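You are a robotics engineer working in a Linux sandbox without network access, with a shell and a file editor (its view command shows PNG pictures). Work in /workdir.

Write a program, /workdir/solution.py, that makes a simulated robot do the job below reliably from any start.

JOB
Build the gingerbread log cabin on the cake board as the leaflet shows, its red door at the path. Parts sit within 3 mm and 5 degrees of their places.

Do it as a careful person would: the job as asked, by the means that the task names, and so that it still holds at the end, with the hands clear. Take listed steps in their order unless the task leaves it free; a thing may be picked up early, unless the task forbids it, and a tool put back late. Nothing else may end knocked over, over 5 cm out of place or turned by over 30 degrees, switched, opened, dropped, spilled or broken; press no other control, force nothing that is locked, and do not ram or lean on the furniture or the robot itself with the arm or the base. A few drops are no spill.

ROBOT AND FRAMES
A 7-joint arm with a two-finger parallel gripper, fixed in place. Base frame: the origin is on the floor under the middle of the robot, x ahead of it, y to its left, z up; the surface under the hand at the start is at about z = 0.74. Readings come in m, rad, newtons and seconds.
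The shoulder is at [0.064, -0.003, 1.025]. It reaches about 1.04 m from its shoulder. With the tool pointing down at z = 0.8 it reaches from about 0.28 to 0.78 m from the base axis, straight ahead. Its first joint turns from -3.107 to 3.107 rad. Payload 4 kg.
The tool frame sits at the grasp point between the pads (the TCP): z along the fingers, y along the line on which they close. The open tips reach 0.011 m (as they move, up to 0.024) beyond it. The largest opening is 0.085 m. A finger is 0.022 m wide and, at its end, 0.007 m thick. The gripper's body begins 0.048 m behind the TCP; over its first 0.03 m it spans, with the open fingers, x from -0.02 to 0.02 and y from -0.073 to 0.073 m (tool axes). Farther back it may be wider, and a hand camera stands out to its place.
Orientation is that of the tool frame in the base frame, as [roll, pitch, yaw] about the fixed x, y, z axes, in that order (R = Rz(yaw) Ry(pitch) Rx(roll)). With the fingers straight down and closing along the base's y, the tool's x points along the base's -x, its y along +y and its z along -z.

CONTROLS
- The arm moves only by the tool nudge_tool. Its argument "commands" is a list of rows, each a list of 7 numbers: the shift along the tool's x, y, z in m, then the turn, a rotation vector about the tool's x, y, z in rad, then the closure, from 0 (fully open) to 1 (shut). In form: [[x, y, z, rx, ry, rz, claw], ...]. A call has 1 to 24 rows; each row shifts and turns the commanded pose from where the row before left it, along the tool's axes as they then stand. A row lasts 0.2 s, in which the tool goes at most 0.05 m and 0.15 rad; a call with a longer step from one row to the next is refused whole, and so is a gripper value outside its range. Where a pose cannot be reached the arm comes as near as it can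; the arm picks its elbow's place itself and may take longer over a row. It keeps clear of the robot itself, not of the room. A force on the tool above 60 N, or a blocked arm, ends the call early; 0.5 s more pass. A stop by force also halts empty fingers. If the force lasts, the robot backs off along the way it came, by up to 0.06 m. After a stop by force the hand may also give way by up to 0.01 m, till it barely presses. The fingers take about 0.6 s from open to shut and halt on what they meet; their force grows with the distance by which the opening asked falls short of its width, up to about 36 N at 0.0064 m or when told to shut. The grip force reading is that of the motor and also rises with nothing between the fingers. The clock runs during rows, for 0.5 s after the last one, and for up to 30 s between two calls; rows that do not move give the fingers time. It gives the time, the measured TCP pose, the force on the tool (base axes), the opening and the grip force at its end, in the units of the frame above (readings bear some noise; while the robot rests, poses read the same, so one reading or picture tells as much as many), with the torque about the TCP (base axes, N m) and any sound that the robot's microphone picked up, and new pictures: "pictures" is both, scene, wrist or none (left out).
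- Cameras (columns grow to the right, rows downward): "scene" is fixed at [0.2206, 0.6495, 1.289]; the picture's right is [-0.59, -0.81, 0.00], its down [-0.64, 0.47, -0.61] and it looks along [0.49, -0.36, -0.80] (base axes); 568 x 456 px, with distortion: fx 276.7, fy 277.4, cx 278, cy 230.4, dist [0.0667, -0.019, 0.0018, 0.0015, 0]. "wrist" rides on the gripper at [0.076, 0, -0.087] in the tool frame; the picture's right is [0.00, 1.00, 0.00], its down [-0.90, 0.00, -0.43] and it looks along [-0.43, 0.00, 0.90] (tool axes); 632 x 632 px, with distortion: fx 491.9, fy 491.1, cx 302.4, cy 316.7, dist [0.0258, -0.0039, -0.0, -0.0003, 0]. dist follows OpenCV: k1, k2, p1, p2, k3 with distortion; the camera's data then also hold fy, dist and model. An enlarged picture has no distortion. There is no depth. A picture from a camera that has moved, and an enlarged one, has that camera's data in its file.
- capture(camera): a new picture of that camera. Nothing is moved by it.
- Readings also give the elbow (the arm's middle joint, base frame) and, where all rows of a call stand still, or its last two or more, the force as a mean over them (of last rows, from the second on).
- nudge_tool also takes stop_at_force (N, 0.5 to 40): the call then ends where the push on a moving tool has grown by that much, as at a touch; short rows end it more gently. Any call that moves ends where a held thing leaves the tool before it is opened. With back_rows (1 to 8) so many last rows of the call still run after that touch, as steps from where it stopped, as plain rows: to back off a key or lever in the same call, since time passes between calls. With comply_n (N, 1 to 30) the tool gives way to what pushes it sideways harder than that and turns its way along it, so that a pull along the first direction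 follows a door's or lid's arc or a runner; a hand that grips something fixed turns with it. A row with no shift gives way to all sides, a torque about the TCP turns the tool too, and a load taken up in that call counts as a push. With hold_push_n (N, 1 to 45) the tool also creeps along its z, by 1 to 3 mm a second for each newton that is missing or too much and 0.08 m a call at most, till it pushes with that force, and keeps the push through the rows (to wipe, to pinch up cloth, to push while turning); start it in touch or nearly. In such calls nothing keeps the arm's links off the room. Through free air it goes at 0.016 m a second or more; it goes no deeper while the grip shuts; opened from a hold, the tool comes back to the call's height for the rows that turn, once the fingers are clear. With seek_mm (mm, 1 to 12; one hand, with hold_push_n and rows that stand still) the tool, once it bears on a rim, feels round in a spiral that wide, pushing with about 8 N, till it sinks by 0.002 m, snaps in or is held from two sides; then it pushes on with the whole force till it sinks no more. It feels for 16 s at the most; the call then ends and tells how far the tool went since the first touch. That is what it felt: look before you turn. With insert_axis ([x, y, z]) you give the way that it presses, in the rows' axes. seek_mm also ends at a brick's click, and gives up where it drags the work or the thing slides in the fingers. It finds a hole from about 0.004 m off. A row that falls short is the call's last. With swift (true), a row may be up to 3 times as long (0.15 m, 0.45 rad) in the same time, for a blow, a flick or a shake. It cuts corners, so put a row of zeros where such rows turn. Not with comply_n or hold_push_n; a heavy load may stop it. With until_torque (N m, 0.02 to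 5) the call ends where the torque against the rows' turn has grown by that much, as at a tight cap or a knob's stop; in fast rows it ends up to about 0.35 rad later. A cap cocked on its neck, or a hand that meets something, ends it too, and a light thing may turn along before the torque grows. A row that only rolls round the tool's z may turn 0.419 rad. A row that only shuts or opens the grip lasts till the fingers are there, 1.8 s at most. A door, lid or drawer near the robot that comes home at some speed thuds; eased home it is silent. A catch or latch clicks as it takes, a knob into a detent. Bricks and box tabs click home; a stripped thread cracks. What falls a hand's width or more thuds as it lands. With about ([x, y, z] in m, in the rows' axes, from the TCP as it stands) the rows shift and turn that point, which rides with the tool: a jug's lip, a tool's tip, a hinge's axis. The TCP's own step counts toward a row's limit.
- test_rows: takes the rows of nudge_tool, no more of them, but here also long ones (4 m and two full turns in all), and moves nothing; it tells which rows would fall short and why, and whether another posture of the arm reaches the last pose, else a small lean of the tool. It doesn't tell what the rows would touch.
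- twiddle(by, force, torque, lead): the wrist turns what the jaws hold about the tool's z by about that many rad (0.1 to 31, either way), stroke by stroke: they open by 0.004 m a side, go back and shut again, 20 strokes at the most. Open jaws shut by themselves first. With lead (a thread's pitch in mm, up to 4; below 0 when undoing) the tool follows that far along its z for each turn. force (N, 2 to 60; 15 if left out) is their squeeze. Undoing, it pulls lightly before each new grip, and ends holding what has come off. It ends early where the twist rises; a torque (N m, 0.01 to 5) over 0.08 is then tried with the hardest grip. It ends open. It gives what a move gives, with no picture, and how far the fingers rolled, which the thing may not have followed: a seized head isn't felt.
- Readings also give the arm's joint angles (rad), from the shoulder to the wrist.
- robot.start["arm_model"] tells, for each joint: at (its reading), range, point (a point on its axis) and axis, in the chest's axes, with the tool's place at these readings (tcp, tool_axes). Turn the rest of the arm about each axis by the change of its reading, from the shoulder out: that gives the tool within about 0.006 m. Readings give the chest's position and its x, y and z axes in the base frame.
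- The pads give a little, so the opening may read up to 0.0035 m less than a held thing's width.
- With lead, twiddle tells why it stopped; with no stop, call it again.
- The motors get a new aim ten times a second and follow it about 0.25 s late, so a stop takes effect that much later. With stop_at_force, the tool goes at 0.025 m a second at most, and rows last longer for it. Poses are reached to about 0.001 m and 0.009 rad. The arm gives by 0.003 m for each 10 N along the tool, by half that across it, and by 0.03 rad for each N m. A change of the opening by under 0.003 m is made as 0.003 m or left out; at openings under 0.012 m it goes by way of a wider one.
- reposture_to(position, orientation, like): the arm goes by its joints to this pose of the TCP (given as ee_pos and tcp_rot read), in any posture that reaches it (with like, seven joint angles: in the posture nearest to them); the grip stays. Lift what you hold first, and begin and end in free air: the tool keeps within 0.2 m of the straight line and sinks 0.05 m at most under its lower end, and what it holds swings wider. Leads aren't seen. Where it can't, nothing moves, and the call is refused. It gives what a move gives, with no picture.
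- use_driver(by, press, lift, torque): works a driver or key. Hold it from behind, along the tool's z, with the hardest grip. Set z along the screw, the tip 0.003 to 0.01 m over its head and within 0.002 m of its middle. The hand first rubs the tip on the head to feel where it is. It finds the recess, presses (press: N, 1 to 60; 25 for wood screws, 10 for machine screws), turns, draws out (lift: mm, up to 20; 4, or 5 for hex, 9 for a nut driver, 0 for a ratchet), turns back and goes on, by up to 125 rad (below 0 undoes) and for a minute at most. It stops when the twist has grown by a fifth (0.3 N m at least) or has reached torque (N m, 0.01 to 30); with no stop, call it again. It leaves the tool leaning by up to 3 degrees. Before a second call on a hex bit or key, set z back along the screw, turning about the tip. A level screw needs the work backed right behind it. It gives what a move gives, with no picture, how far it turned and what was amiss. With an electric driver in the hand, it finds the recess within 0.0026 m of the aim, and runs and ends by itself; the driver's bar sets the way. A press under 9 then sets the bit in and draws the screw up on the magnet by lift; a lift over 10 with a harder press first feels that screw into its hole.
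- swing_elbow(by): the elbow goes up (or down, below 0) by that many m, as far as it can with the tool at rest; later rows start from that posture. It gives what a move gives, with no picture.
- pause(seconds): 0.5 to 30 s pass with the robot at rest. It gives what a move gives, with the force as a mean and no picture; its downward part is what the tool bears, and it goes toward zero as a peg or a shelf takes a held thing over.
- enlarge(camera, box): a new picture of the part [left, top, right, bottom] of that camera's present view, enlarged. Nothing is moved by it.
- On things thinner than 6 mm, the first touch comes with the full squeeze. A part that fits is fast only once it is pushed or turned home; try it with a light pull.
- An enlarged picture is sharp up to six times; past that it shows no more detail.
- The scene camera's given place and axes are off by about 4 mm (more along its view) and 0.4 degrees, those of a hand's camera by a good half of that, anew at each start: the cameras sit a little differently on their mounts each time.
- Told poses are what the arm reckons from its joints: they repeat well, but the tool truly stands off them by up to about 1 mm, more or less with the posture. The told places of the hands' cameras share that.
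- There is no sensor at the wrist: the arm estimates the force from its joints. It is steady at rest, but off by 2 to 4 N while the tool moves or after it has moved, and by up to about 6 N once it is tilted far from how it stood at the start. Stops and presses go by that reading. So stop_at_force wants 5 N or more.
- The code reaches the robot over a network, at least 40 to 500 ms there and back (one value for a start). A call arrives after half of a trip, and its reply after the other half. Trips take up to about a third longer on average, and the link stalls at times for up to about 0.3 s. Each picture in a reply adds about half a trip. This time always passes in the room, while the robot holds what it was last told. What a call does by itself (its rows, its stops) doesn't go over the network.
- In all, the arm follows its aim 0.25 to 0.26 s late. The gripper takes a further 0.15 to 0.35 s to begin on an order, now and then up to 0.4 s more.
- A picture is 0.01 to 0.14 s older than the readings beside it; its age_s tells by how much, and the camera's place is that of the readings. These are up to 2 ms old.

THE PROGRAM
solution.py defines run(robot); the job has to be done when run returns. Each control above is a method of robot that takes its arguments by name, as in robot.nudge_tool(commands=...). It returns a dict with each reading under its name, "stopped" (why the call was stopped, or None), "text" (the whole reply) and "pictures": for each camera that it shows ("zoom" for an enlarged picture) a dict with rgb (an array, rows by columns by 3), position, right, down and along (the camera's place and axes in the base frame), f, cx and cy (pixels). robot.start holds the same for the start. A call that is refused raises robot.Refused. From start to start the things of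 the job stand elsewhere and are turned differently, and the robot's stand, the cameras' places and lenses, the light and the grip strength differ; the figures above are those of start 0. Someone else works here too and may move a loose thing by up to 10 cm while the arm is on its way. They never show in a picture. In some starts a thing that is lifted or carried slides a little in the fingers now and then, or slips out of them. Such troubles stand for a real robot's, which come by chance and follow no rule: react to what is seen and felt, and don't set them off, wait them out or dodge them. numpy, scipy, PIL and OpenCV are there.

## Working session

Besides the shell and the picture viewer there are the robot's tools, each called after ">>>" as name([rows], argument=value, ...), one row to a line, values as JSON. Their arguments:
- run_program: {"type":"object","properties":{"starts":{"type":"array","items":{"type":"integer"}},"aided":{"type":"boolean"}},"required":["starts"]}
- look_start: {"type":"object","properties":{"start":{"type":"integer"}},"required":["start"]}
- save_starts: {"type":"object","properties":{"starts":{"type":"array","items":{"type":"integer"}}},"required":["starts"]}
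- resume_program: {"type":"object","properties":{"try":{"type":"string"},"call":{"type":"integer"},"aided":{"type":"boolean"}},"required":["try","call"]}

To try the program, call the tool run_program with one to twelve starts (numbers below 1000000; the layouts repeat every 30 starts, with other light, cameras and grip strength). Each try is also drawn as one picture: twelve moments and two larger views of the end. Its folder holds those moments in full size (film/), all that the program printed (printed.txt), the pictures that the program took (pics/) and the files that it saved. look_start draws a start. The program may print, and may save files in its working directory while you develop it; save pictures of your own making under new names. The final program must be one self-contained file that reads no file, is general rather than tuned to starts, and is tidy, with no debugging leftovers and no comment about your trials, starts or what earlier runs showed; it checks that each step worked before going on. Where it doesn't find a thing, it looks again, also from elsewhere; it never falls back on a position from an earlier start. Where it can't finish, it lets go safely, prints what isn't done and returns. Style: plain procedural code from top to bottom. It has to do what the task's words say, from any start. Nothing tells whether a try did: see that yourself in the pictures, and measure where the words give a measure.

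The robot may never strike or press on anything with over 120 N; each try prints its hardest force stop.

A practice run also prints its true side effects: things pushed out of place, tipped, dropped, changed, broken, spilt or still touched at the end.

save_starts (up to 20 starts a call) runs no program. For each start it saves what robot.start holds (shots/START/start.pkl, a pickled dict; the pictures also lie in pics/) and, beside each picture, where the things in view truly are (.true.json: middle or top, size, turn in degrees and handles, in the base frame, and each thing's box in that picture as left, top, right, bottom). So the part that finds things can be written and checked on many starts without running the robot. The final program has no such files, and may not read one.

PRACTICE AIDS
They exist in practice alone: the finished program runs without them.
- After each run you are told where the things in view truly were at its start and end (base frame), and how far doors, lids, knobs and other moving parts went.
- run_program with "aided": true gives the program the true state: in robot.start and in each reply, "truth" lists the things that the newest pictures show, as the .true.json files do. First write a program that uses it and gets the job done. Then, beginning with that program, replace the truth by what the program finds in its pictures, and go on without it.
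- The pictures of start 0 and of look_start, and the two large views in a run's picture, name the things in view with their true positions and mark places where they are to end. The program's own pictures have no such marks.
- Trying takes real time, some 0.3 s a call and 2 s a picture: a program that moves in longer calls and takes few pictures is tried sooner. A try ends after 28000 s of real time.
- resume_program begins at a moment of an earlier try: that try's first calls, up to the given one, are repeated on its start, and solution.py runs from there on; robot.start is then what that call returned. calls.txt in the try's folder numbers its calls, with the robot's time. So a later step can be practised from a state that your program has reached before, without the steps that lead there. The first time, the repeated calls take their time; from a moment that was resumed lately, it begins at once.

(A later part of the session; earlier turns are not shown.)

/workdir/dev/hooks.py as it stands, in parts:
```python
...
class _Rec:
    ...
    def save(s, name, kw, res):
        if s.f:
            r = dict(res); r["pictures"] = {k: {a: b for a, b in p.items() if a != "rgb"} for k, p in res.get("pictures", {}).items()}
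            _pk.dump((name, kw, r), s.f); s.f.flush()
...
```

View /workdir/runs/040_start201/film.png

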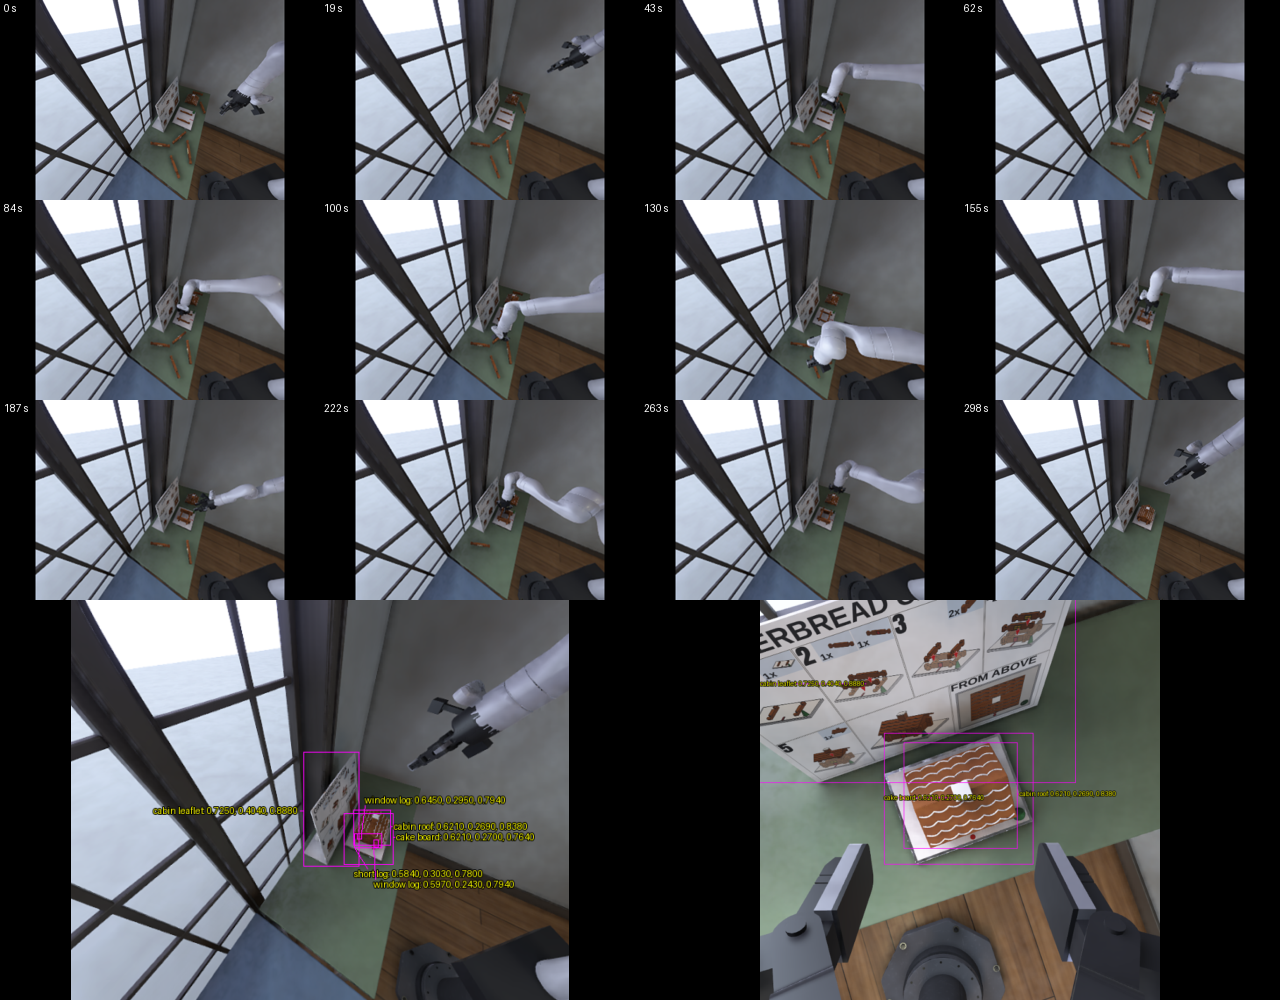

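```bash
cd /workdir && ls runs/040_start211/film runs/040_start201/pics | tr '\n' ' '; echo; cat dev/margins.py dev/final.py; cat dev/mk.sh; ls dev dev/src
```

```text
runs/040_start201/pics: 000_scene.json 000_scene.png 000_wrist.json 000_wrist.png 006_wrist.json 006_wrist.png 008_wrist.json 008_wrist.png 011_wrist.json 011_wrist.png 014_wrist.json 014_wrist.png 015_wrist.json 015_wrist.png 017_wrist.json 017_wrist.png 018_wrist.json 018_wrist.png 020_wrist.json 020_wrist.png 022_wrist.json 022_wrist.png 024_wrist.json 024_wrist.png 027_wrist.json 027_wrist.png 033_wrist.json 033_wrist.png 039_wrist.json 039_wrist.png 042_wrist.json 042_wrist.png 045_wrist.json 045_wrist.png 051_wrist.json 051_wrist.png 057_wrist.json 057_wrist.png 060_wrist.json 060_wrist.png 063_wrist.json 063_wrist.png 067_wrist.json 067_wrist.png 073_wrist.json 073_wrist.png 075_wrist.json 075_wrist.png 077_wrist.json 077_wrist.png 081_wrist.json 081_wrist.png 087_wrist.json 087_wrist.png 090_wrist.json 090_wrist.png 093_wrist.json 093_wrist.png 098_wrist.json 098_wrist.png 104_wrist.json 104_wrist.png 106_wrist.json 106_wrist.png 109_wrist.json 109_wrist.png 114_wrist.json 114_wrist.png 119_wrist.json 119_wrist.png 120_wrist.json 120_wrist.png 123_wrist.json 123_wrist.png 127_wrist.json 127_wrist.png 133_wrist.json 133_wrist.png  runs/040_start211/film: 00_0s.png 01_21s.png 02_42s.png 03_68s.png 04_85s.png 05_103s.png 06_132s.png 07_157s.png 08_188s.png 09_225s.png 10_268s.png 11_298s.png 
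import sys,re,glob,collections
rows=collections.defaultdict(list)
for pat in sys.argv[1:]:
  for f in sorted(glob.glob(f'/workdir/runs/{pat}_start*/log.txt')):
    lvl=-1; run=f.split('/')[3]
    for l in open(f):
        m=re.search(r'== next (\d)',l)
        if m: lvl=int(m[1])
        for key,a,b in (('  cabin ',2,50),('  seated',2,40),('  changes',1.5,40),('  picked',1.5,40),('study ',2,100),('in hand',1.5,30)):
            if key in l:
                g=re.findall(r'(\d+)/(\d+)',l.split(']',1)[1])
                if not g: continue
                good,bad=max(((int(x),int(y)) for x,y in g),key=lambda t:t[0]-t[1])
                rows[key].append((round(good/(a*bad+b),2),good,bad,lvl,run))
for k,v in rows.items():
    v.sort(); print(k,len(v)); [print('    ',x) for x in v[:7]]
"""final.py runs... : offsets of the built parts from their places, from the last truth seen of each"""
import sys,pickle,numpy as np
np.set_printoptions(precision=1,suppress=True,linewidth=200)
for run in sys.argv[1:]:
    f=open(run+'/rec.pkl','rb'); T=[]
    try:
        while 1:
            n,k,r=pickle.load(f)
            if r.get('truth'): t=r['truth']; T.append(t['things'] if isinstance(t,dict) else t)
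    except EOFError: pass
    if not T: continue
    B=[x for t in T for x in t if x['name']=='cake board'][-1]; a=np.radians(B['yaw']); R=np.array([[np.cos(a),np.sin(a)],[-np.sin(a),np.cos(a)]])
    slots=[(0,36,766),(0,-36,766),(-50,0,780),(50,0,780),(0,36,794),(0,-36,794),(0,0,838)]; off=[None]*7
    for t in T[-4:]:
        for x in t:
            p=np.r_[R@(np.array(x['centre'][:2])-B['centre'][:2]),x['centre'][2]]*1000
            for i,s in enumerate(slots):
                if np.linalg.norm(p-s)<8 and x['name']!='cake board': off[i]=p-s
    if off[6] is None: print(run[5:],'no roof'); continue
    m=lambda i,j:np.mean([o for o in off[i:j] if o is not None],0)[:2]
    print(run[5:],'levels',m(0,2),m(2,4),m(4,6),off[6][:2],'max',round(max(np.linalg.norm(o) for o in off if o is not None),1))
cd /workdir; cat dev/src/*.py > dev/main.py; cat dev/main.py dev/hooks.py > solution.py; python3 -m pyflakes dev/main.py 2>/dev/null; python3 -c "import ast;ast.parse(open('/workdir/solution.py').read())"
dev:
a.png
b.png
calls.py
chk.py
collect.py
core0.py
drops.py
ed.py
ends.py
final.py
good_033.py
good_040.py
hooks.py
ih.py
lay.py
lib0.py
m24.png
m28.png
m_scene.png
m_wrist.png
main.py
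margins.py
mk.sh
mkdrop.sh
mkres.py
mont.py
mount0.npy
off.py
p.txt
p0.txt
p1.txt
par.sh
plansim.py
q.txt
q0.txt
q1.txt
replay.log
replay.py
roof0.npy
show.sh
sim_fallen.txt
sim_moved.txt
sim_plain.txt
slides.py
src
state.py
t1.py
t10.py
t11.py
t12.py
t13.py
t14.py
t15.py
t16.py
t17.py
t18.py
t19.py
t2.py
t20.py
t21.py
t22.py
t23.py
t24.py
t25.py
t26.py
t27.py
t28.py
t29.py
t3.py
t30.py
t31.py
t32.py
t33.py
t34.py
t35.py
t36.py
t37.py
t38.py
t39.py
t4.py
t40.py
t41.py
t42.py
t43.py
t44.py
t5.py
t6.py
t7.py
t8.py
t9.py
util.py
x1.py
x2.py
x3.py
x4.py

dev/src:
a_head.py
b_shapes.py
c_arm.py
d_see.py
e_survey.py
f_route.py
g_look.py
h_handle.py
i_run.py
```

```bash
cd /workdir && python3 dev/final.py runs/037_start* runs/038_start* runs/039_start* runs/036_start* runs/035_start* 2>&1 | head -70
python3 - <<'EOF'
from PIL import Image
ims=[Image.open(f'/workdir/runs/040_start201/pics/{n}_wrist.png').resize((420,420)) for n in ('051','057','060','073','087','104')]
m=Image.new('RGB',(1260,840))
for i,im in enumerate(ims): m.paste(im,(420*(i%3),420*(i//3)))
m.save('/workdir/dev/a.png')
EOF
```

```text
Traceback (most recent call last):
  File "/workdir/dev/final.py", line 5, in <module>
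    f=open(run+'/rec.pkl','rb'); T=[]
FileNotFoundError: [Errno 2] No such file or directory: 'runs/037_start17/rec.pkl'
```

View /workdir/dev/a.png

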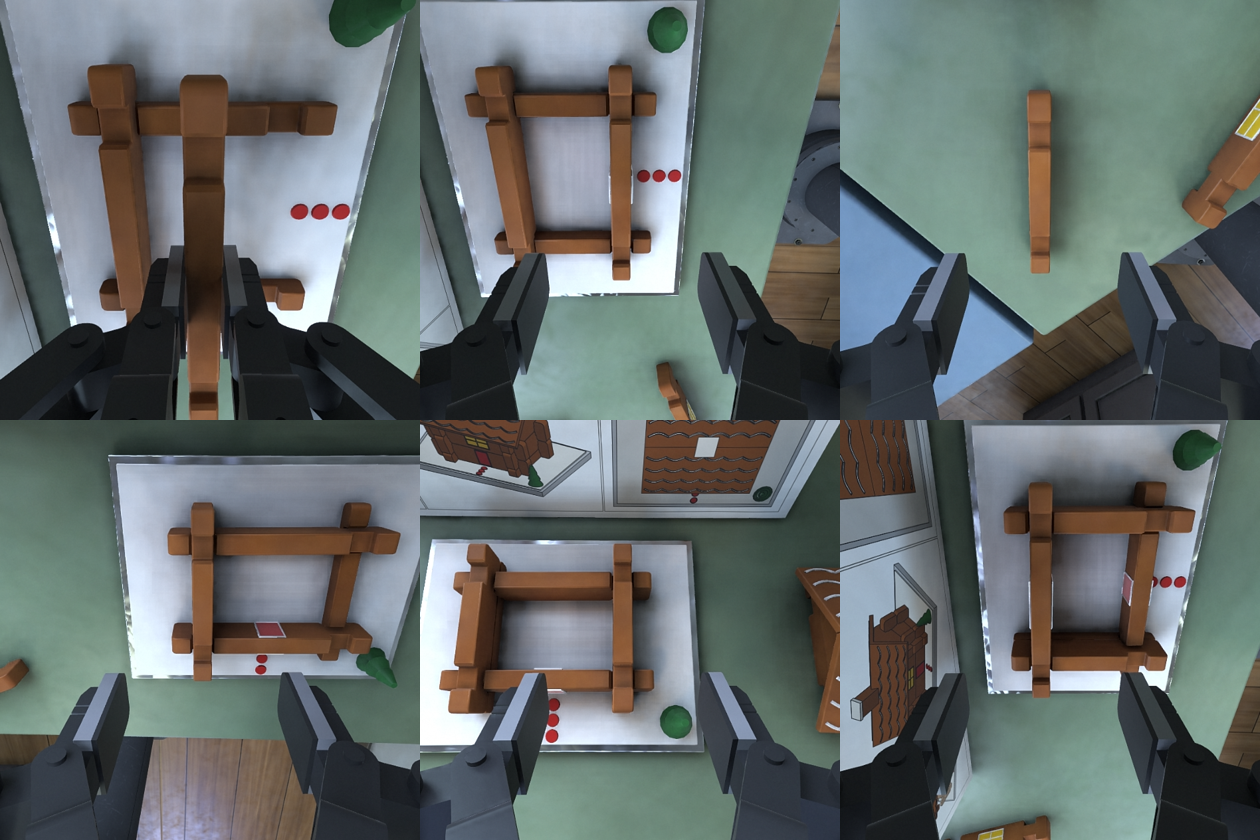

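```bash
cd /workdir && ls -d runs/*/rec.pkl | sed 's#/rec.pkl##' | awk -F_ '{print $1}' | uniq -c; python3 dev/final.py $(ls -d runs/03*/rec.pkl | sed 's#/rec.pkl##') 2>&1 | head -90; df -h /workdir | tail -1
```

```text
      1 runs/008
      1 runs/009
      1 runs/010
      1 runs/011
      4 runs/012
      4 runs/013
      6 runs/014
     12 runs/015
      6 runs/016
      8 runs/017
      8 runs/018
      8 runs/025
      8 runs/026
      8 runs/027
     12 runs/028
      3 runs/029
     12 runs/030
      3 runs/034
     12 runs/038
     12 runs/039
030_start100 levels [-0.4 -0.3] [0. 0.] [-0.7  0. ] [-1.4  0. ] max 1.4
030_start101 levels [0. 0.] [0.2 0.4] [0. 0.] [0. 0.] max 0.8
030_start90 levels [-0.7 -0.1] [-0.3 -0.4] [ 0.1 -0.7] [ 0.8 -0.6] max 1.6
030_start91 levels [ 0.1 -0.7] [ 0.1 -0.7] [ 0.1 -0.7] [-0.6 -0.8] max 1.3
030_start92 levels [-0.3 -0.4] [-0.7 -0.1] [-0.7 -0.1] [-0.6 -0.8] max 1.4
030_start93 levels [0.7 0.7] [1.1 1. ] [1.4 0.7] [0.7 0.7] max 2.0
030_start94 levels [-0.4 -0.3] [-0.4 -1. ] [ 0.3 -1.1] [ 0.6 -0.8] max 1.9
030_start95 levels [-0.1 -0.7] [-0.4 -1. ] [ 0.6 -0.8] [ 0.6 -0.8] max 1.6
030_start96 levels [0.4 0.3] [0.4 0.3] [0.4 0.3] [0.8 0.7] max 1.6
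030_start97 levels [-0.2 -0.7] [ 0.5 -0.9] [-0.4 -1.4] [-0.4 -1.4] max 1.6
030_start98 levels [ 0. -0.] [ 0. -0.] [ 0.4 -1. ] [ 0.  -1.4] max 1.5
030_start99 levels [0. 0.] [0. 0.] [ 0.7 -0. ] [ 1.4 -0.1] max 1.4
034_start25 levels [0.7 0.1] [ 1.1 -0.2] [ 0.8 -0.6] [ 0.8 -0.6] max 1.7
034_start55 levels [ 0.1 -0.7] [ 0.5 -1. ] [ 0.4 -0.3] [ 0.8 -0.6] max 1.2
034_start85 no roof
038_start25 levels [0.7 0.1] [0.3 0.4] [0.2 1.1] [-0.8  0.6] max 1.6
038_start50 levels [-0. -0.] [0.7 0. ] [1.4 0. ] [2.1 0.7] max 2.3
038_start51 levels [-0.3  0.4] [-0.4 -0.3] [ 0. -0.] [0. 0.] max 0.9
038_start52 levels [-0.4  0.4] [0.4 0.4] [0.4 0.4] [0.7 0.7] max 1.5
038_start53 levels [-0.7  0. ] [-0.7  0.7] [-0.7  0.7] [-0.7  0.7] max 1.5
038_start54 levels [-0.1 -0.7] [-0.5 -1. ] [-0.9 -1.3] [-0.8 -0.6] max 2.4
038_start55 levels [0.3 0.4] [-0.1  0.7] [-0.4  0.3] [0. 0.] max 1.2
038_start56 levels [-0.1  0.7] [0.2 1.1] [0.6 0.8] [0.6 0.8] max 1.9
038_start57 levels [-0.4 -0.3] [-0.3  0.4] [0.4 0.3] [0. 0.] max 1.0
038_start58 no roof
038_start59 levels [-0.  0.] [-0.3  0.4] [-0.  0.] [0. 0.] max 0.8
038_start85 levels [0.7 0.1] [0.3 0.4] [0. 0.] [-0.8  0.6] max 1.0
039_start30 levels [0.3 0.4] [-0.4  0.3] [-0.1  0.7] [0.6 0.8] max 1.6
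039_start33 levels [0.  1.4] [0.4 1.1] [1.1 1. ] [1.4 1.4] max 2.2
039_start37 levels [-0.2 -0.7] [-0.4 -1.4] [-1.1 -1.2] [-0.4 -1.4] max 1.8
039_start41 levels [0.2 0.4] [ 0.4 -0.2] [0.7 0.2] [1.4 0.4] max 1.4
039_start42 levels [0. 0.] [-0.3  0.4] [-0.3  0.4] [0. 0.] max 1.0
039_start44 levels [ 0.4 -0.2] [-0.1 -1.1] [ 1.  -1.2] [ 0.4 -1.4] max 2.3
039_start46 levels [-0.  0.] [ 0. -0.] [ 0.4 -0.3] [0. 0.] max 1.3
039_start58 levels [-0.4  0.3] [-0.3 -0.4] [ 0.  -0.7] [0. 0.] max 1.4
039_start67 levels [-0.2 -0.7] [-0.4 -1.4] [-0.2 -0.7] [0. 0.] max 1.8
039_start81 levels [0.  0.7] [-0.3  1.1] [0.  1.4] [0.  1.4] max 2.0
039_start82 levels [-0.7 -0. ] [-0.4 -0.4] [-0.7 -0. ] [-1.4  0. ] max 1.4
039_start88 levels [-0.   0.7] [0.3 1.1] [-0.4  0.3] [0. 0.] max 1.4
/dev/vda        252G  6.6G   75G   9% /
```

```bash
cd /workdir && cat dev/hooks.py; cat dev/show.sh
```

```text
# ======== development hooks
import pickle as _pk, time as _tm, functools as _ft, traceback as _tb
_LOG = open(globals().get("_LOGNAME", "log.txt"), "w", buffering=1)
_ST = {"n": 0, "pics": 0, "t0": _tm.time(), "job": None}
np.set_printoptions(precision=1, suppress=True, linewidth=200)
def _log(*a): print(f"[{_ST['n']:3d}/p{_ST['pics']:2d} {_tm.time()-_ST['t0']:4.0f}s]", *a, file=_LOG)
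def _d(T): return f"{T[:3,3]*1000}mm {turn_of(T)/DEG}deg"
class _Rec:
    def __init__(s, robot):
        s.r, s.start, s.Refused = robot, robot.start, robot.Refused
        s.f = open("rec.pkl", "wb") if not globals().get("_REPLAY") else None
        s.save("start", {}, robot.start)
    def save(s, name, kw, res):
        if s.f:
            r = dict(res); r["pictures"] = {k: {a: b for a, b in p.items() if a != "rgb"} for k, p in res.get("pictures", {}).items()}
            _pk.dump((name, kw, r), s.f); s.f.flush()
    def __getattr__(s, name):
        def call(**kw):
            res = getattr(s.r, name)(**kw); _ST["n"] += 1; s.save(name, kw, res)
            if "wrist" in res.get("pictures", {}): _ST["pics"] += 1
            if res.get("truth") and _ST["job"] is not None and _ST["job"].held is not None: _ST["truth"] = res["truth"]
            if res.get("stopped"): _log("STOPPED", res["stopped"].split(";")[0].replace("the force on the tool changed by as much as was asked", "force"), res.get("contact_force"), res.get("grip_width"), res.get("ee_pos"))
            if "sound" in res.get("text", "") or "hear" in res.get("text", ""): _log("SOUND", [l for l in res["text"].splitlines() if "sound" in l or "hear" in l])
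            j = res.get("joint angles")
            if j and (abs(j[2]) > 0.9 or abs(j[4]) > 2.1): _log("joints", j)
            return res
        return call
def _wrap(name, before=None, after=None):
    f = globals().get(name)
    if f is None: return
    @_ft.wraps(f)
    def g(*a, **k):
        m = before(*a, **k) if before else None
        try: r = f(*a, **k)
        except RuntimeError as e:
            if not getattr(e, "_seen", 0): e._seen = 1; _log("RAISED in", name, ":", e)
            raise
        if after: after(m, r, *a, **k)
        return r
    globals()[name] = g
_AG = []
_wrap("agreement", after=lambda m, r, *a, **k: _AG.append(f"{r[0]}/{r[1]}"))
def _ag(n=1):
    s = " ".join(_AG[-n:]); _AG.clear(); return s
def _setjob(job, *a, **k): _ST["job"] = job
_wrap("survey", _setjob, lambda m, r, job, *a: _log("survey built", job.built, "; ".join(f"{p['kind']} {p['pose'][:2,3]*1000} {yaw_of(p['pose'])/DEG:.0f}" + ("" if p['pose'][2,2] > .99 else f" z{p['pose'][2,3]*1000:.0f} up{p['pose'][2,:3]}") for p in job.parts)))
_wrap("study_cabin", after=lambda m, r, job: _log("study", len(r), "views board", _d(job.board), "mount", _d(inv(CAMERA) @ job.mount), _ag()))
def _way(m, w, job):
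    h = w["held"]
    _log("== next", job.built, w["part"]["kind"], "final" if w["final"] else "MOVE", f"cost {w['cost']:.1f} pitch {np.degrees(np.arccos(np.clip(-h[2,2],-1,1)))*np.sign(h[2,0]+1e-9):.0f} skew {turn_of(w['closing']@inv(h))/DEG} open {w['opening']*1000:.0f}")
_wrap("next_move", after=_way)
_wrap("changes", after=lambda m, r, *a: _log(f"  changes {r*1e6:.0f} mm2", _ag()))
_wrap("pick", lambda job, w: w["part"]["pose"].copy(), lambda m, r, job, w: _log("  picked: moved", (job.held["from"]-m)[:3,3]*1000, "off plan", _d(job.held["grip"] @ inv(inv(w["held"]))), "width", job.held["width"], job.reading["grip_width"], "force", job.reading["finger_force"], job.reading["contact_force"], _ag()))
def _true(job):
    t = _ST.pop("truth", None)
    if not t: return ""
    t = t["things"] if isinstance(t, dict) else t
    P = job.tool @ job.held["grip"]; c = moved(P, (0, 0, 0.0445 * (job.held["kind"] == "roof")))
    th = min(t, key=lambda x: norm(np.array(x["centre"]) - c))
    return f"TRUE {P[:3,:3].T @ (np.array(th['centre']) - c) * 1000} tilt {th['tilt']}"
_wrap("measure_grip", lambda job, v: job.held["taken"].copy(), lambda m, r, job, v: _log("  in hand", _d(inv(m) @ job.held["grip"]), _ag(3), _true(job)))
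_wrap("sight_cabin", lambda job, v: job.board.copy(), lambda m, r, job, v: _log("  cabin", _d(inv(m) @ r), _ag()))
_wrap("fit_part", after=lambda m, r, *a: _ST.update(fit=r[0]))
_wrap("check_seated", lambda job, v: job.board @ PLAN[job.built][1], lambda m, r, job, v: _log("  seated" if r else "  UNSEATED", _d(inv(m) @ _ST["fit"]["pose"]), _ag(), len(v)))
_wrap("find_stray", lambda job, *a: len(job.parts), lambda m, r, job, v, k: _log("STRAY", k, _d(job.parts[-1]["pose"]) if len(job.parts) > m else "none", _ag(8)))
_wrap("raise_elbow", lambda job: list(job.reading["joint angles"]), lambda m, r, job: m != list(job.reading["joint angles"]) and _log("elbow", m[:3], job.reading["joint angles"][:3], (job.tool - job.aim)[:3,3]*1000))
_wrap("lower", after=lambda m, r, job, tool, *a: _log(f"  lowered to {r*1000:.1f}", "off", (job.tool - tool)[:2,3]*1000, "force", job.reading["contact_force"], job.reading["joint angles"]))
for _n in ("move", "travel", "seat", "set_down", "sweep_table", "build_on"): _wrap(_n)
_run = run
def run(robot):
    try: _run(_Rec(robot))
    except Exception:
        _log(_tb.format_exc()); raise
    _log("end")
# show.sh RUN [starts...] : short logs
r=$1; shift
[ $# = 0 ] && set -- $(ls -d /workdir/runs/${r}_start* | sed 's/.*start//' | sort -n)
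for s in "$@"; do echo "--- $s"; grep -v "elbow\|changes\|picked\|cabin \[\|== next.*final\|lowered to -\?[0-2]\.\|joints\|study\|in hand\|  seated\|survey built 0\|STOPPED stopped in row [0-9]*: force" /workdir/runs/${r}_start$s/log.txt | cut -c1-${W:-150} | sed 's/ force \[.*//' | head -${N:-14}; done
```

```bash
cd /workdir && for s in 204 209 210; do echo "== $s"; cat runs/040_start$s/printed.txt; ls runs/040_start$s/pics/*wrist.png | sed 's#.*/##; s/_wrist.png//' | tr '\n' ' '; echo; grep -n reposture runs/040_start$s/calls.txt | tr '\n' ';'; echo; done; head -c 600 runs/040_start209/pics/097_wrist.json
```

```text
== 204
Looking again: the roof part is not between the fingers.
Looking again: a move ended early: stopped in row 6: the held thing left the tool; the commanded pose is now the measured one.
The cabin is built.
000 006 008 011 014 016 019 020 022 023 027 028 029 032 035 041 047 049 052 057 064 065 068 072 078 079 082 085 091 093 095 100 106 109 111 116 123 125 127 130 132 135 137 139 140 142 143 144 147 156 158 162 165 167 168 169 170 173 175 178 184 
3:3 12.8 s reposture_to;5:5 16.5 s reposture_to;7:7 21.1 s reposture_to;9:9 24.9 s reposture_to;11:11 28.4 s reposture_to;13:13 33.3 s reposture_to;101:101 272.8 s reposture_to;103:103 277.5 s reposture_to;105:105 282.1 s reposture_to;107:107 286.4 s reposture_to;129:129 349.0 s reposture_to;131:131 353.7 s reposture_to;
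== 209
Looking again: the roof part is not between the fingers.
The cabin is built.
000 006 008 011 013 016 019 023 024 025 029 032 034 036 039 046 052 054 056 062 068 071 073 077 083 085 087 091 097 098 101 106 111 113 115 119 125 127 129 132 134 136 139 141 142 143 145 148 150 155 161 
3:3 13.1 s reposture_to;5:5 16.8 s reposture_to;7:7 21.2 s reposture_to;9:9 25.1 s reposture_to;11:11 30.8 s reposture_to;13:13 36.0 s reposture_to;102:102 283.6 s reposture_to;104:104 288.9 s reposture_to;106:106 294.1 s reposture_to;108:108 299.2 s reposture_to;
== 210
Looking again: a move ended early: stopped in row 6: the held thing left the tool; the commanded pose is now the measured one.
The cabin is built.
000 006 008 011 014 015 017 018 022 023 025 028 034 040 045 047 054 060 064 067 071 077 078 081 084 090 092 094 099 105 108 110 115 122 123 124 125 126 129 133 136 138 140 143 144 145 146 147 150 153 159 
3:3 14.7 s reposture_to;5:5 18.2 s reposture_to;7:7 22.7 s reposture_to;9:9 28.0 s reposture_to;104:104 309.6 s reposture_to;106:106 314.8 s reposture_to;108:108 319.8 s reposture_to;110:110 324.7 s reposture_to;
{"position": [0.5496, 0.257, 1.0037], "right": [0.7477, -0.664, -0.0001], "down": [-0.6609, -0.7442, 0.0973], "along": [-0.0646, -0.0726, -0.9952], "f": 491.9, "cx": 302.4, "cy": 316.7, "fy": 491.1, "dist": [0.0258, -0.0039, -0.0, -0.0003, 0], "model": "radial", "age_s": 0.127}
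```

```bash
cd /workdir && python3 - <<'EOF'
from PIL import Image, ImageDraw
L=[('209',n) for n in ('119','125','127','129','145','148','150','155')]+[('204',n) for n in ('116','123','125','127','143','144','147','156')]
m=Image.new('RGB',(1400,1400))
for i,(s,n) in enumerate(L):
    im=Image.open(f'/workdir/runs/040_start{s}/pics/{n}_wrist.png').resize((350,350)); ImageDraw.Draw(im).text((4,4),s+' '+n,fill=(255,255,0))
    m.paste(im,(350*(i%4),350*(i//4)))
m.save('/workdir/dev/a.png')
EOF
```

```text
(no output)
```

View /workdir/dev/a.png

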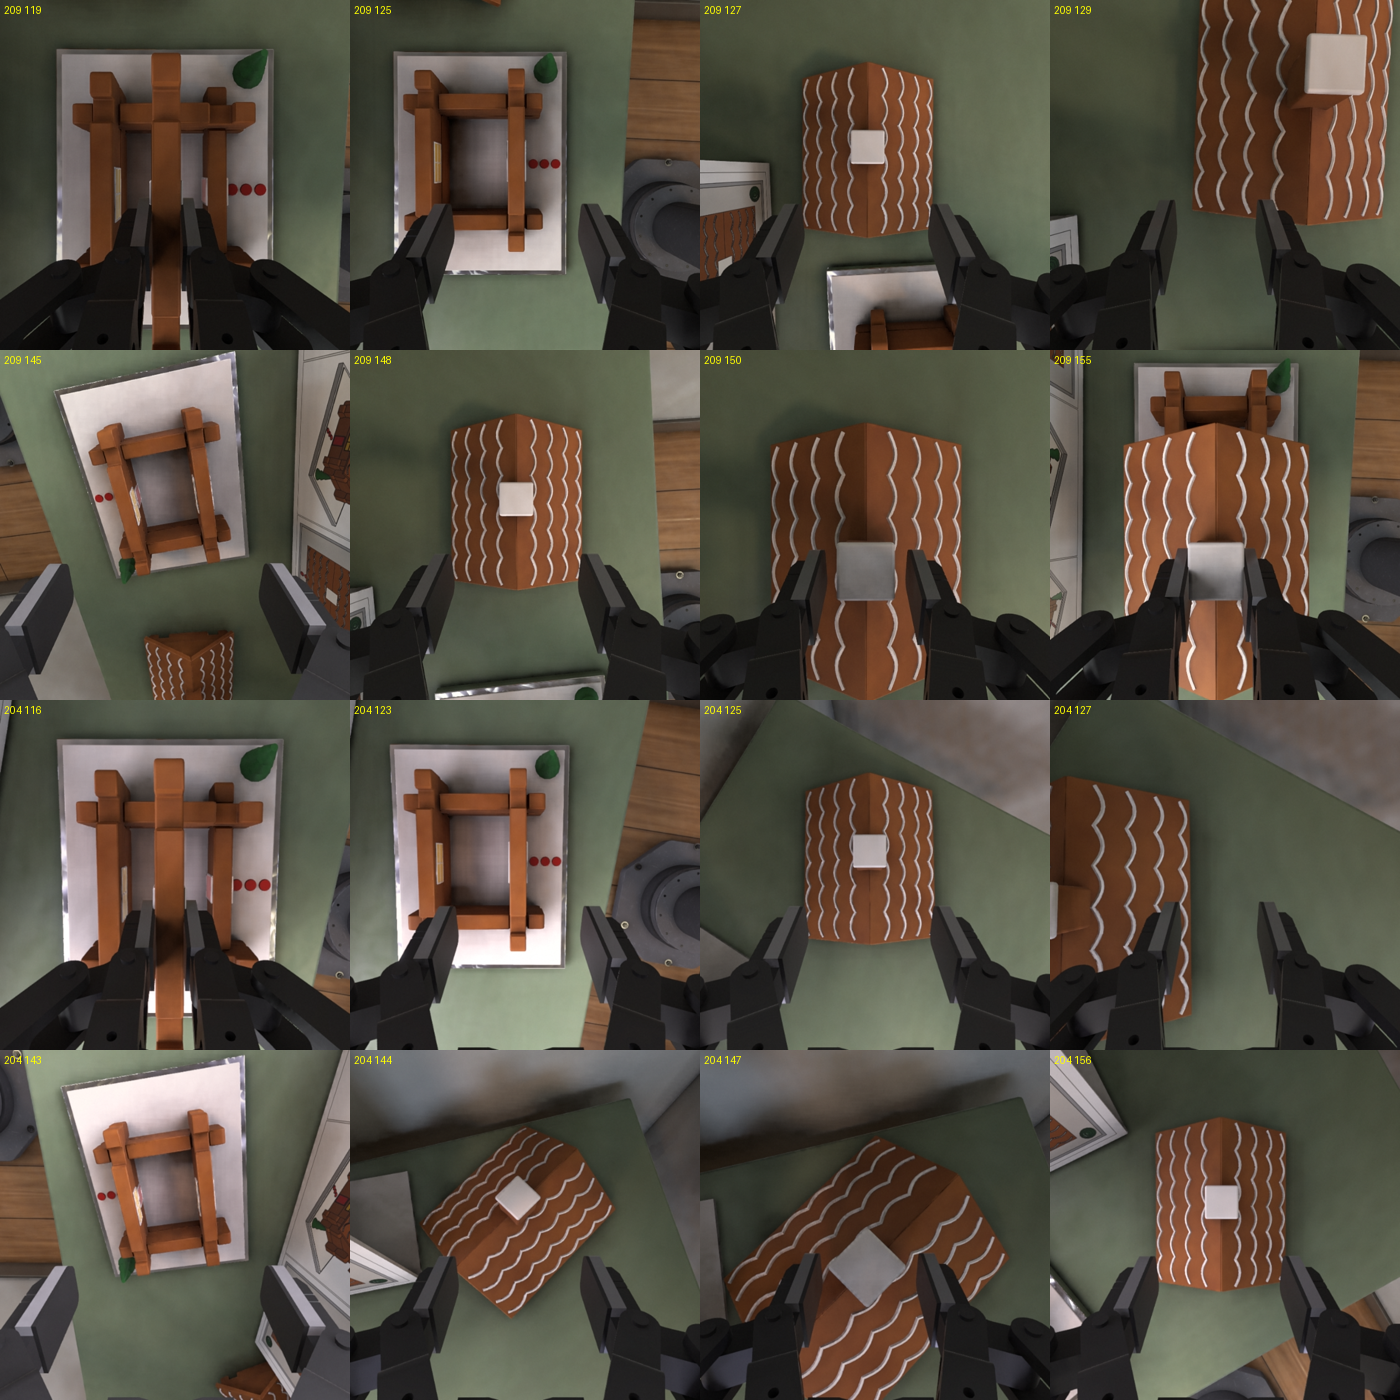

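>>> run_program(starts=[212,213,214,215,216,217,218,219,220])

```text
start 212: the program ran to its end; ended at 597 s after 193 calls; force stops 0; side effects: none; picture: runs/041_start212/film.png
truly, at the start (base frame, m): cake board middle [0.563, 0.239, 0.764], turned -52.0 degrees; door log middle [0.452, 0.406, 0.754], turned -168.0 degrees; long log middle [0.659, 0.037, 0.754], turned -33.0 degrees; short log middle [0.307, 0.594, 0.754], turned 1.0 degrees; window log middle [0.284, 0.425, 0.754], turned -56.0 degrees; short log middle [0.771, -0.098, 0.754], turned 165.0 degrees; window log middle [0.416, 0.565, 0.754], turned -116.0 degrees; cabin roof middle [0.837, 0.027, 0.784], turned 137.0 degrees
truly, at the end (base frame, m): cake board middle [0.563, 0.239, 0.764], turned -52.0 degrees; short log middle [0.532, 0.279, 0.78], turned 38.0 degrees; window log middle [0.534, 0.218, 0.794], turned 128.0 degrees; window log middle [0.59, 0.261, 0.794], turned 128.0 degrees; cabin roof middle [0.562, 0.239, 0.838], turned 128.0 degrees; cabin leaflet middle [0.677, 0.398, 0.888], turned -45.0 degrees
Looking again: a move ended early: stopped in row 8: the held thing left the tool; the commanded pose is now the measured one.
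Looking again: a move ended early: stopped in row 7: the held thing left the tool; the commanded pose is now the measured one.
Looking again: the roof part is not between the fingers.
Looking again: a move ended early: stopped in row 6: the held thing left the tool; the commanded pose is now the measured one.
The cabin is built.

start 213: the program ran to its end; ended at 321 s after 118 calls; force stops 0; side effects: none; picture: runs/041_start213/film.png
truly, at the start (base frame, m): cake board middle [0.703, 0.282, 0.764], turned -44.0 degrees; door log middle [0.383, 0.458, 0.754], turned -122.0 degrees; long log middle [0.749, 0.022, 0.754], turned 121.0 degrees; short log middle [0.491, 0.552, 0.754], turned -163.0 degrees; window log middle [0.483, 0.386, 0.754], turned -23.0 degrees; short log middle [0.963, 0.142, 0.754], turned -9.0 degrees; window log middle [0.567, 0.445, 0.754], turned -48.0 degrees; cabin roof middle [0.842, 0.09, 0.784], turned 139.0 degrees
truly, at the end (base frame, m): cake board middle [0.703, 0.282, 0.764], turned -44.0 degrees; door log middle [0.678, 0.256, 0.766], turned 136.0 degrees; long log middle [0.728, 0.308, 0.766], turned 136.0 degrees; short log middle [0.666, 0.316, 0.78], turned -134.0 degrees; window log middle [0.726, 0.308, 0.794], turned -44.0 degrees; window log middle [0.678, 0.256, 0.794], turned 136.0 degrees; cabin roof middle [0.702, 0.282, 0.838], turned 136.0 degrees; cabin leaflet middle [0.825, 0.397, 0.888], turned -45.0 degrees
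The cabin is built.

start 214: the program ran to its end; ended at 354 s after 133 calls; force stops 0; side effects: none; picture: runs/041_start214/film.png
truly, at the start (base frame, m): cake board middle [0.563, 0.218, 0.764], turned -40.0 degrees; door log middle [0.379, 0.39, 0.754], turned -56.0 degrees; long log middle [0.693, 0.039, 0.754], turned 132.0 degrees; short log middle [0.316, 0.541, 0.754], turned -133.0 degrees; window log middle [0.341, 0.332, 0.754], turned -30.0 degrees; short log middle [0.913, 0.025, 0.754], turned 54.0 degrees; window log middle [0.436, 0.435, 0.754], turned 114.0 degrees; cabin roof middle [0.81, 0.084, 0.784], turned -38.0 degrees; inner lid middle [0.02, 0.692, 0.747], turned -45.0 degrees
truly, at the end (base frame, m): cake board middle [0.563, 0.218, 0.764], turned -40.0 degrees; door log middle [0.539, 0.191, 0.766], turned 140.0 degrees; long log middle [0.586, 0.245, 0.766], turned -40.0 degrees; short log middle [0.525, 0.25, 0.78], turned -130.0 degrees; window log middle [0.586, 0.245, 0.794], turned 140.0 degrees; window log middle [0.541, 0.19, 0.794], turned -40.0 degrees; cabin roof middle [0.564, 0.217, 0.838], turned -40.0 degrees; cabin leaflet middle [0.649, 0.396, 0.888], turned -43.0 degrees
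The cabin is built.

start 215: the program ran to its end; ended at 301 s after 112 calls; force stops 0; side effects: none; picture: runs/041_start215/film.png
truly, at the start (base frame, m): cake board middle [0.501, 0.299, 0.764], turned -40.0 degrees; door log middle [0.316, 0.417, 0.754], turned -24.0 degrees; long log middle [0.524, 0.093, 0.754], turned -35.0 degrees; short log middle [0.334, 0.56, 0.754], turned -144.0 degrees; window log middle [0.198, 0.432, 0.754], turned 140.0 degrees; short log middle [0.766, -0.003, 0.754], turned 112.0 degrees; window log middle [0.458, 0.608, 0.754], turned 105.0 degrees; cabin roof middle [0.675, 0.139, 0.784], turned 21.0 degrees; cabin leaflet middle [0.683, 0.383, 0.888], turned -47.0 degrees
truly, at the end (base frame, m): cake board middle [0.501, 0.299, 0.764], turned -40.0 degrees; door log middle [0.477, 0.271, 0.766], turned 140.0 degrees; long log middle [0.523, 0.326, 0.766], turned 140.0 degrees; short log middle [0.462, 0.331, 0.78], turned -130.0 degrees; window log middle [0.523, 0.326, 0.794], turned -40.0 degrees; short log middle [0.539, 0.267, 0.78], turned -130.0 degrees; window log middle [0.477, 0.272, 0.794], turned -40.0 degrees; cabin roof middle [0.5, 0.299, 0.838], turned -40.0 degrees; cabin leaflet middle [0.683, 0.383, 0.888], turned -47.0 degrees
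The cabin is built.

start 216: the program ran to its end; ended at 394 s after 131 calls; force stops 0; side effects: none; picture: runs/041_start216/film.png
truly, at the start (base frame, m): cake board middle [0.531, 0.214, 0.764], turned -41.0 degrees; door log middle [0.337, 0.333, 0.754], turned -50.0 degrees; long log middle [0.634, 0.011, 0.754], turned 148.0 degrees; short log middle [0.203, 0.504, 0.754], turned -103.0 degrees; window log middle [0.266, 0.35, 0.754], turned -48.0 degrees; short log middle [0.837, -0.028, 0.754], turned 10.0 degrees; window log middle [0.338, 0.396, 0.754], turned -38.0 degrees; cabin roof middle [0.723, 0.078, 0.784], turned -46.0 degrees; cabin leaflet middle [0.631, 0.373, 0.888], turned -44.0 degrees
truly, at the end (base frame, m): cake board middle [0.531, 0.214, 0.764], turned -41.0 degrees; door log middle [0.508, 0.187, 0.766], turned 140.0 degrees; long log middle [0.555, 0.242, 0.766], turned -40.0 degrees; short log middle [0.493, 0.246, 0.78], turned -130.0 degrees; window log middle [0.509, 0.187, 0.794], turned 140.0 degrees; window log middle [0.554, 0.241, 0.794], turned 140.0 degrees; cabin roof middle [0.532, 0.214, 0.838], turned -40.0 degrees; cabin leaflet middle [0.631, 0.373, 0.888], turned -44.0 degrees
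Looking again: a move ended early: stopped in row 6: the held thing left the tool; the commanded pose is now the measured one.
The cabin is built.

start 217: the program ran to its end; ended at 373 s after 132 calls; force stops 0; side effects: none; picture: runs/041_start217/film.png
truly, at the start (base frame, m): cake board middle [0.651, 0.23, 0.764], turned 151.0 degrees; door log middle [0.459, 0.427, 0.754], turned -54.0 degrees; long log middle [0.772, -0.005, 0.754], turned -44.0 degrees; short log middle [0.399, 0.59, 0.754], turned 105.0 degrees; window log middle [0.384, 0.381, 0.754], turned -46.0 degrees; short log middle [0.883, -0.078, 0.754], turned -96.0 degrees; window log middle [0.534, 0.553, 0.754], turned 29.0 degrees; cabin roof middle [0.934, 0.086, 0.784], turned 141.0 degrees; cabin leaflet middle [0.748, 0.394, 0.888], turned -45.0 degrees
truly, at the end (base frame, m): cake board middle [0.651, 0.23, 0.764], turned 151.0 degrees; door log middle [0.669, 0.262, 0.766], turned 151.0 degrees; long log middle [0.635, 0.199, 0.766], turned -29.0 degrees; short log middle [0.695, 0.207, 0.78], turned 61.0 degrees; window log middle [0.635, 0.199, 0.794], turned 152.0 degrees; short log middle [0.608, 0.254, 0.78], turned -119.0 degrees; window log middle [0.669, 0.263, 0.794], turned -28.0 degrees; cabin roof middle [0.651, 0.23, 0.838], turned 152.0 degrees; cabin leaflet middle [0.748, 0.394, 0.888], turned -45.0 degrees
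Looking again: the roof part is not between the fingers.
Looking again: the roof part is not between the fingers.
The cabin is built.

start 218: the program ran to its end; ended at 298 s after 107 calls; force stops 0; side effects: none; picture: runs/041_start218/film.png
truly, at the start (base frame, m): cake board middle [0.63, 0.203, 0.764], turned -47.0 degrees; door log middle [0.447, 0.362, 0.754], turned 117.0 degrees; long log middle [0.717, -0.005, 0.754], turned -63.0 degrees; short log middle [0.338, 0.458, 0.754], turned 87.0 degrees; window log middle [0.39, 0.282, 0.754], turned -11.0 degrees; short log middle [0.839, -0.091, 0.754], turned 139.0 degrees; window log middle [0.525, 0.524, 0.754], turned 162.0 degrees; cabin roof middle [0.939, 0.005, 0.784], turned 106.0 degrees; cabin leaflet middle [0.748, 0.324, 0.888], turned -45.0 degrees
truly, at the end (base frame, m): cake board middle [0.63, 0.203, 0.764], turned -47.0 degrees; door log middle [0.604, 0.179, 0.766], turned -46.0 degrees; window log middle [0.603, 0.178, 0.794], turned 134.0 degrees; cabin roof middle [0.629, 0.203, 0.838], turned 134.0 degrees; cabin leaflet middle [0.748, 0.324, 0.888], turned -45.0 degrees
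The cabin is built.

start 219: the program ran to its end; ended at 368 s after 128 calls; force stops 0; side effects: none; picture: runs/041_start219/film.png
truly, at the start (base frame, m): cake board middle [0.525, 0.281, 0.764], turned -132.0 degrees; door log middle [0.344, 0.456, 0.754], turned -50.0 degrees; long log middle [0.588, 0.082, 0.754], turned -38.0 degrees; short log middle [0.33, 0.626, 0.754], turned -136.0 degrees; window log middle [0.305, 0.392, 0.754], turned 144.0 degrees; short log middle [0.756, -0.052, 0.754], turned -150.0 degrees; window log middle [0.462, 0.564, 0.754], turned -153.0 degrees; cabin roof middle [0.743, 0.089, 0.784], turned -133.0 degrees; cabin leaflet middle [0.677, 0.394, 0.888], turned -45.0 degrees
truly, at the end (base frame, m): cake board middle [0.525, 0.281, 0.764], turned -132.0 degrees; door log middle [0.498, 0.304, 0.766], turned -132.0 degrees; long log middle [0.552, 0.257, 0.766], turned 49.0 degrees; short log middle [0.558, 0.318, 0.78], turned 139.0 degrees; window log middle [0.552, 0.257, 0.794], turned 49.0 degrees; short log middle [0.492, 0.243, 0.78], turned 139.0 degrees; window log middle [0.499, 0.303, 0.794], turned 49.0 degrees; cabin roof middle [0.525, 0.28, 0.838], turned -131.0 degrees; cabin leaflet middle [0.677, 0.394, 0.888], turned -45.0 degrees
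Looking again: things round the plain part are not where they were.
The cabin is built.

start 220: the program ran to its end; ended at 319 s after 111 calls; force stops 0; side effects: none; picture: runs/041_start220/film.png
truly, at the start (base frame, m): cake board middle [0.582, 0.325, 0.764], turned -44.0 degrees; door log middle [0.389, 0.442, 0.754], turned -40.0 degrees; long log middle [0.652, 0.111, 0.754], turned 135.0 degrees; short log middle [0.308, 0.552, 0.754], turned 51.0 degrees; window log middle [0.315, 0.414, 0.754], turned -30.0 degrees; short log middle [0.787, -0.019, 0.754], turned 52.0 degrees; window log middle [0.454, 0.54, 0.754], turned -52.0 degrees; cabin roof middle [0.767, 0.137, 0.784], turned -49.0 degrees; cabin leaflet middle [0.724, 0.42, 0.888], turned -46.0 degrees
truly, at the end (base frame, m): cake board middle [0.582, 0.325, 0.764], turned -44.0 degrees; door log middle [0.557, 0.299, 0.766], turned 136.0 degrees; long log middle [0.607, 0.35, 0.766], turned -44.0 degrees; short log middle [0.545, 0.359, 0.78], turned 46.0 degrees; window log middle [0.556, 0.299, 0.794], turned 136.0 degrees; short log middle [0.617, 0.289, 0.78], turned 46.0 degrees; window log middle [0.605, 0.35, 0.794], turned 136.0 degrees; cabin roof middle [0.581, 0.325, 0.838], turned 136.0 degrees; cabin leaflet middle [0.724, 0.42, 0.888], turned -46.0 degrees
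The cabin is built.
```

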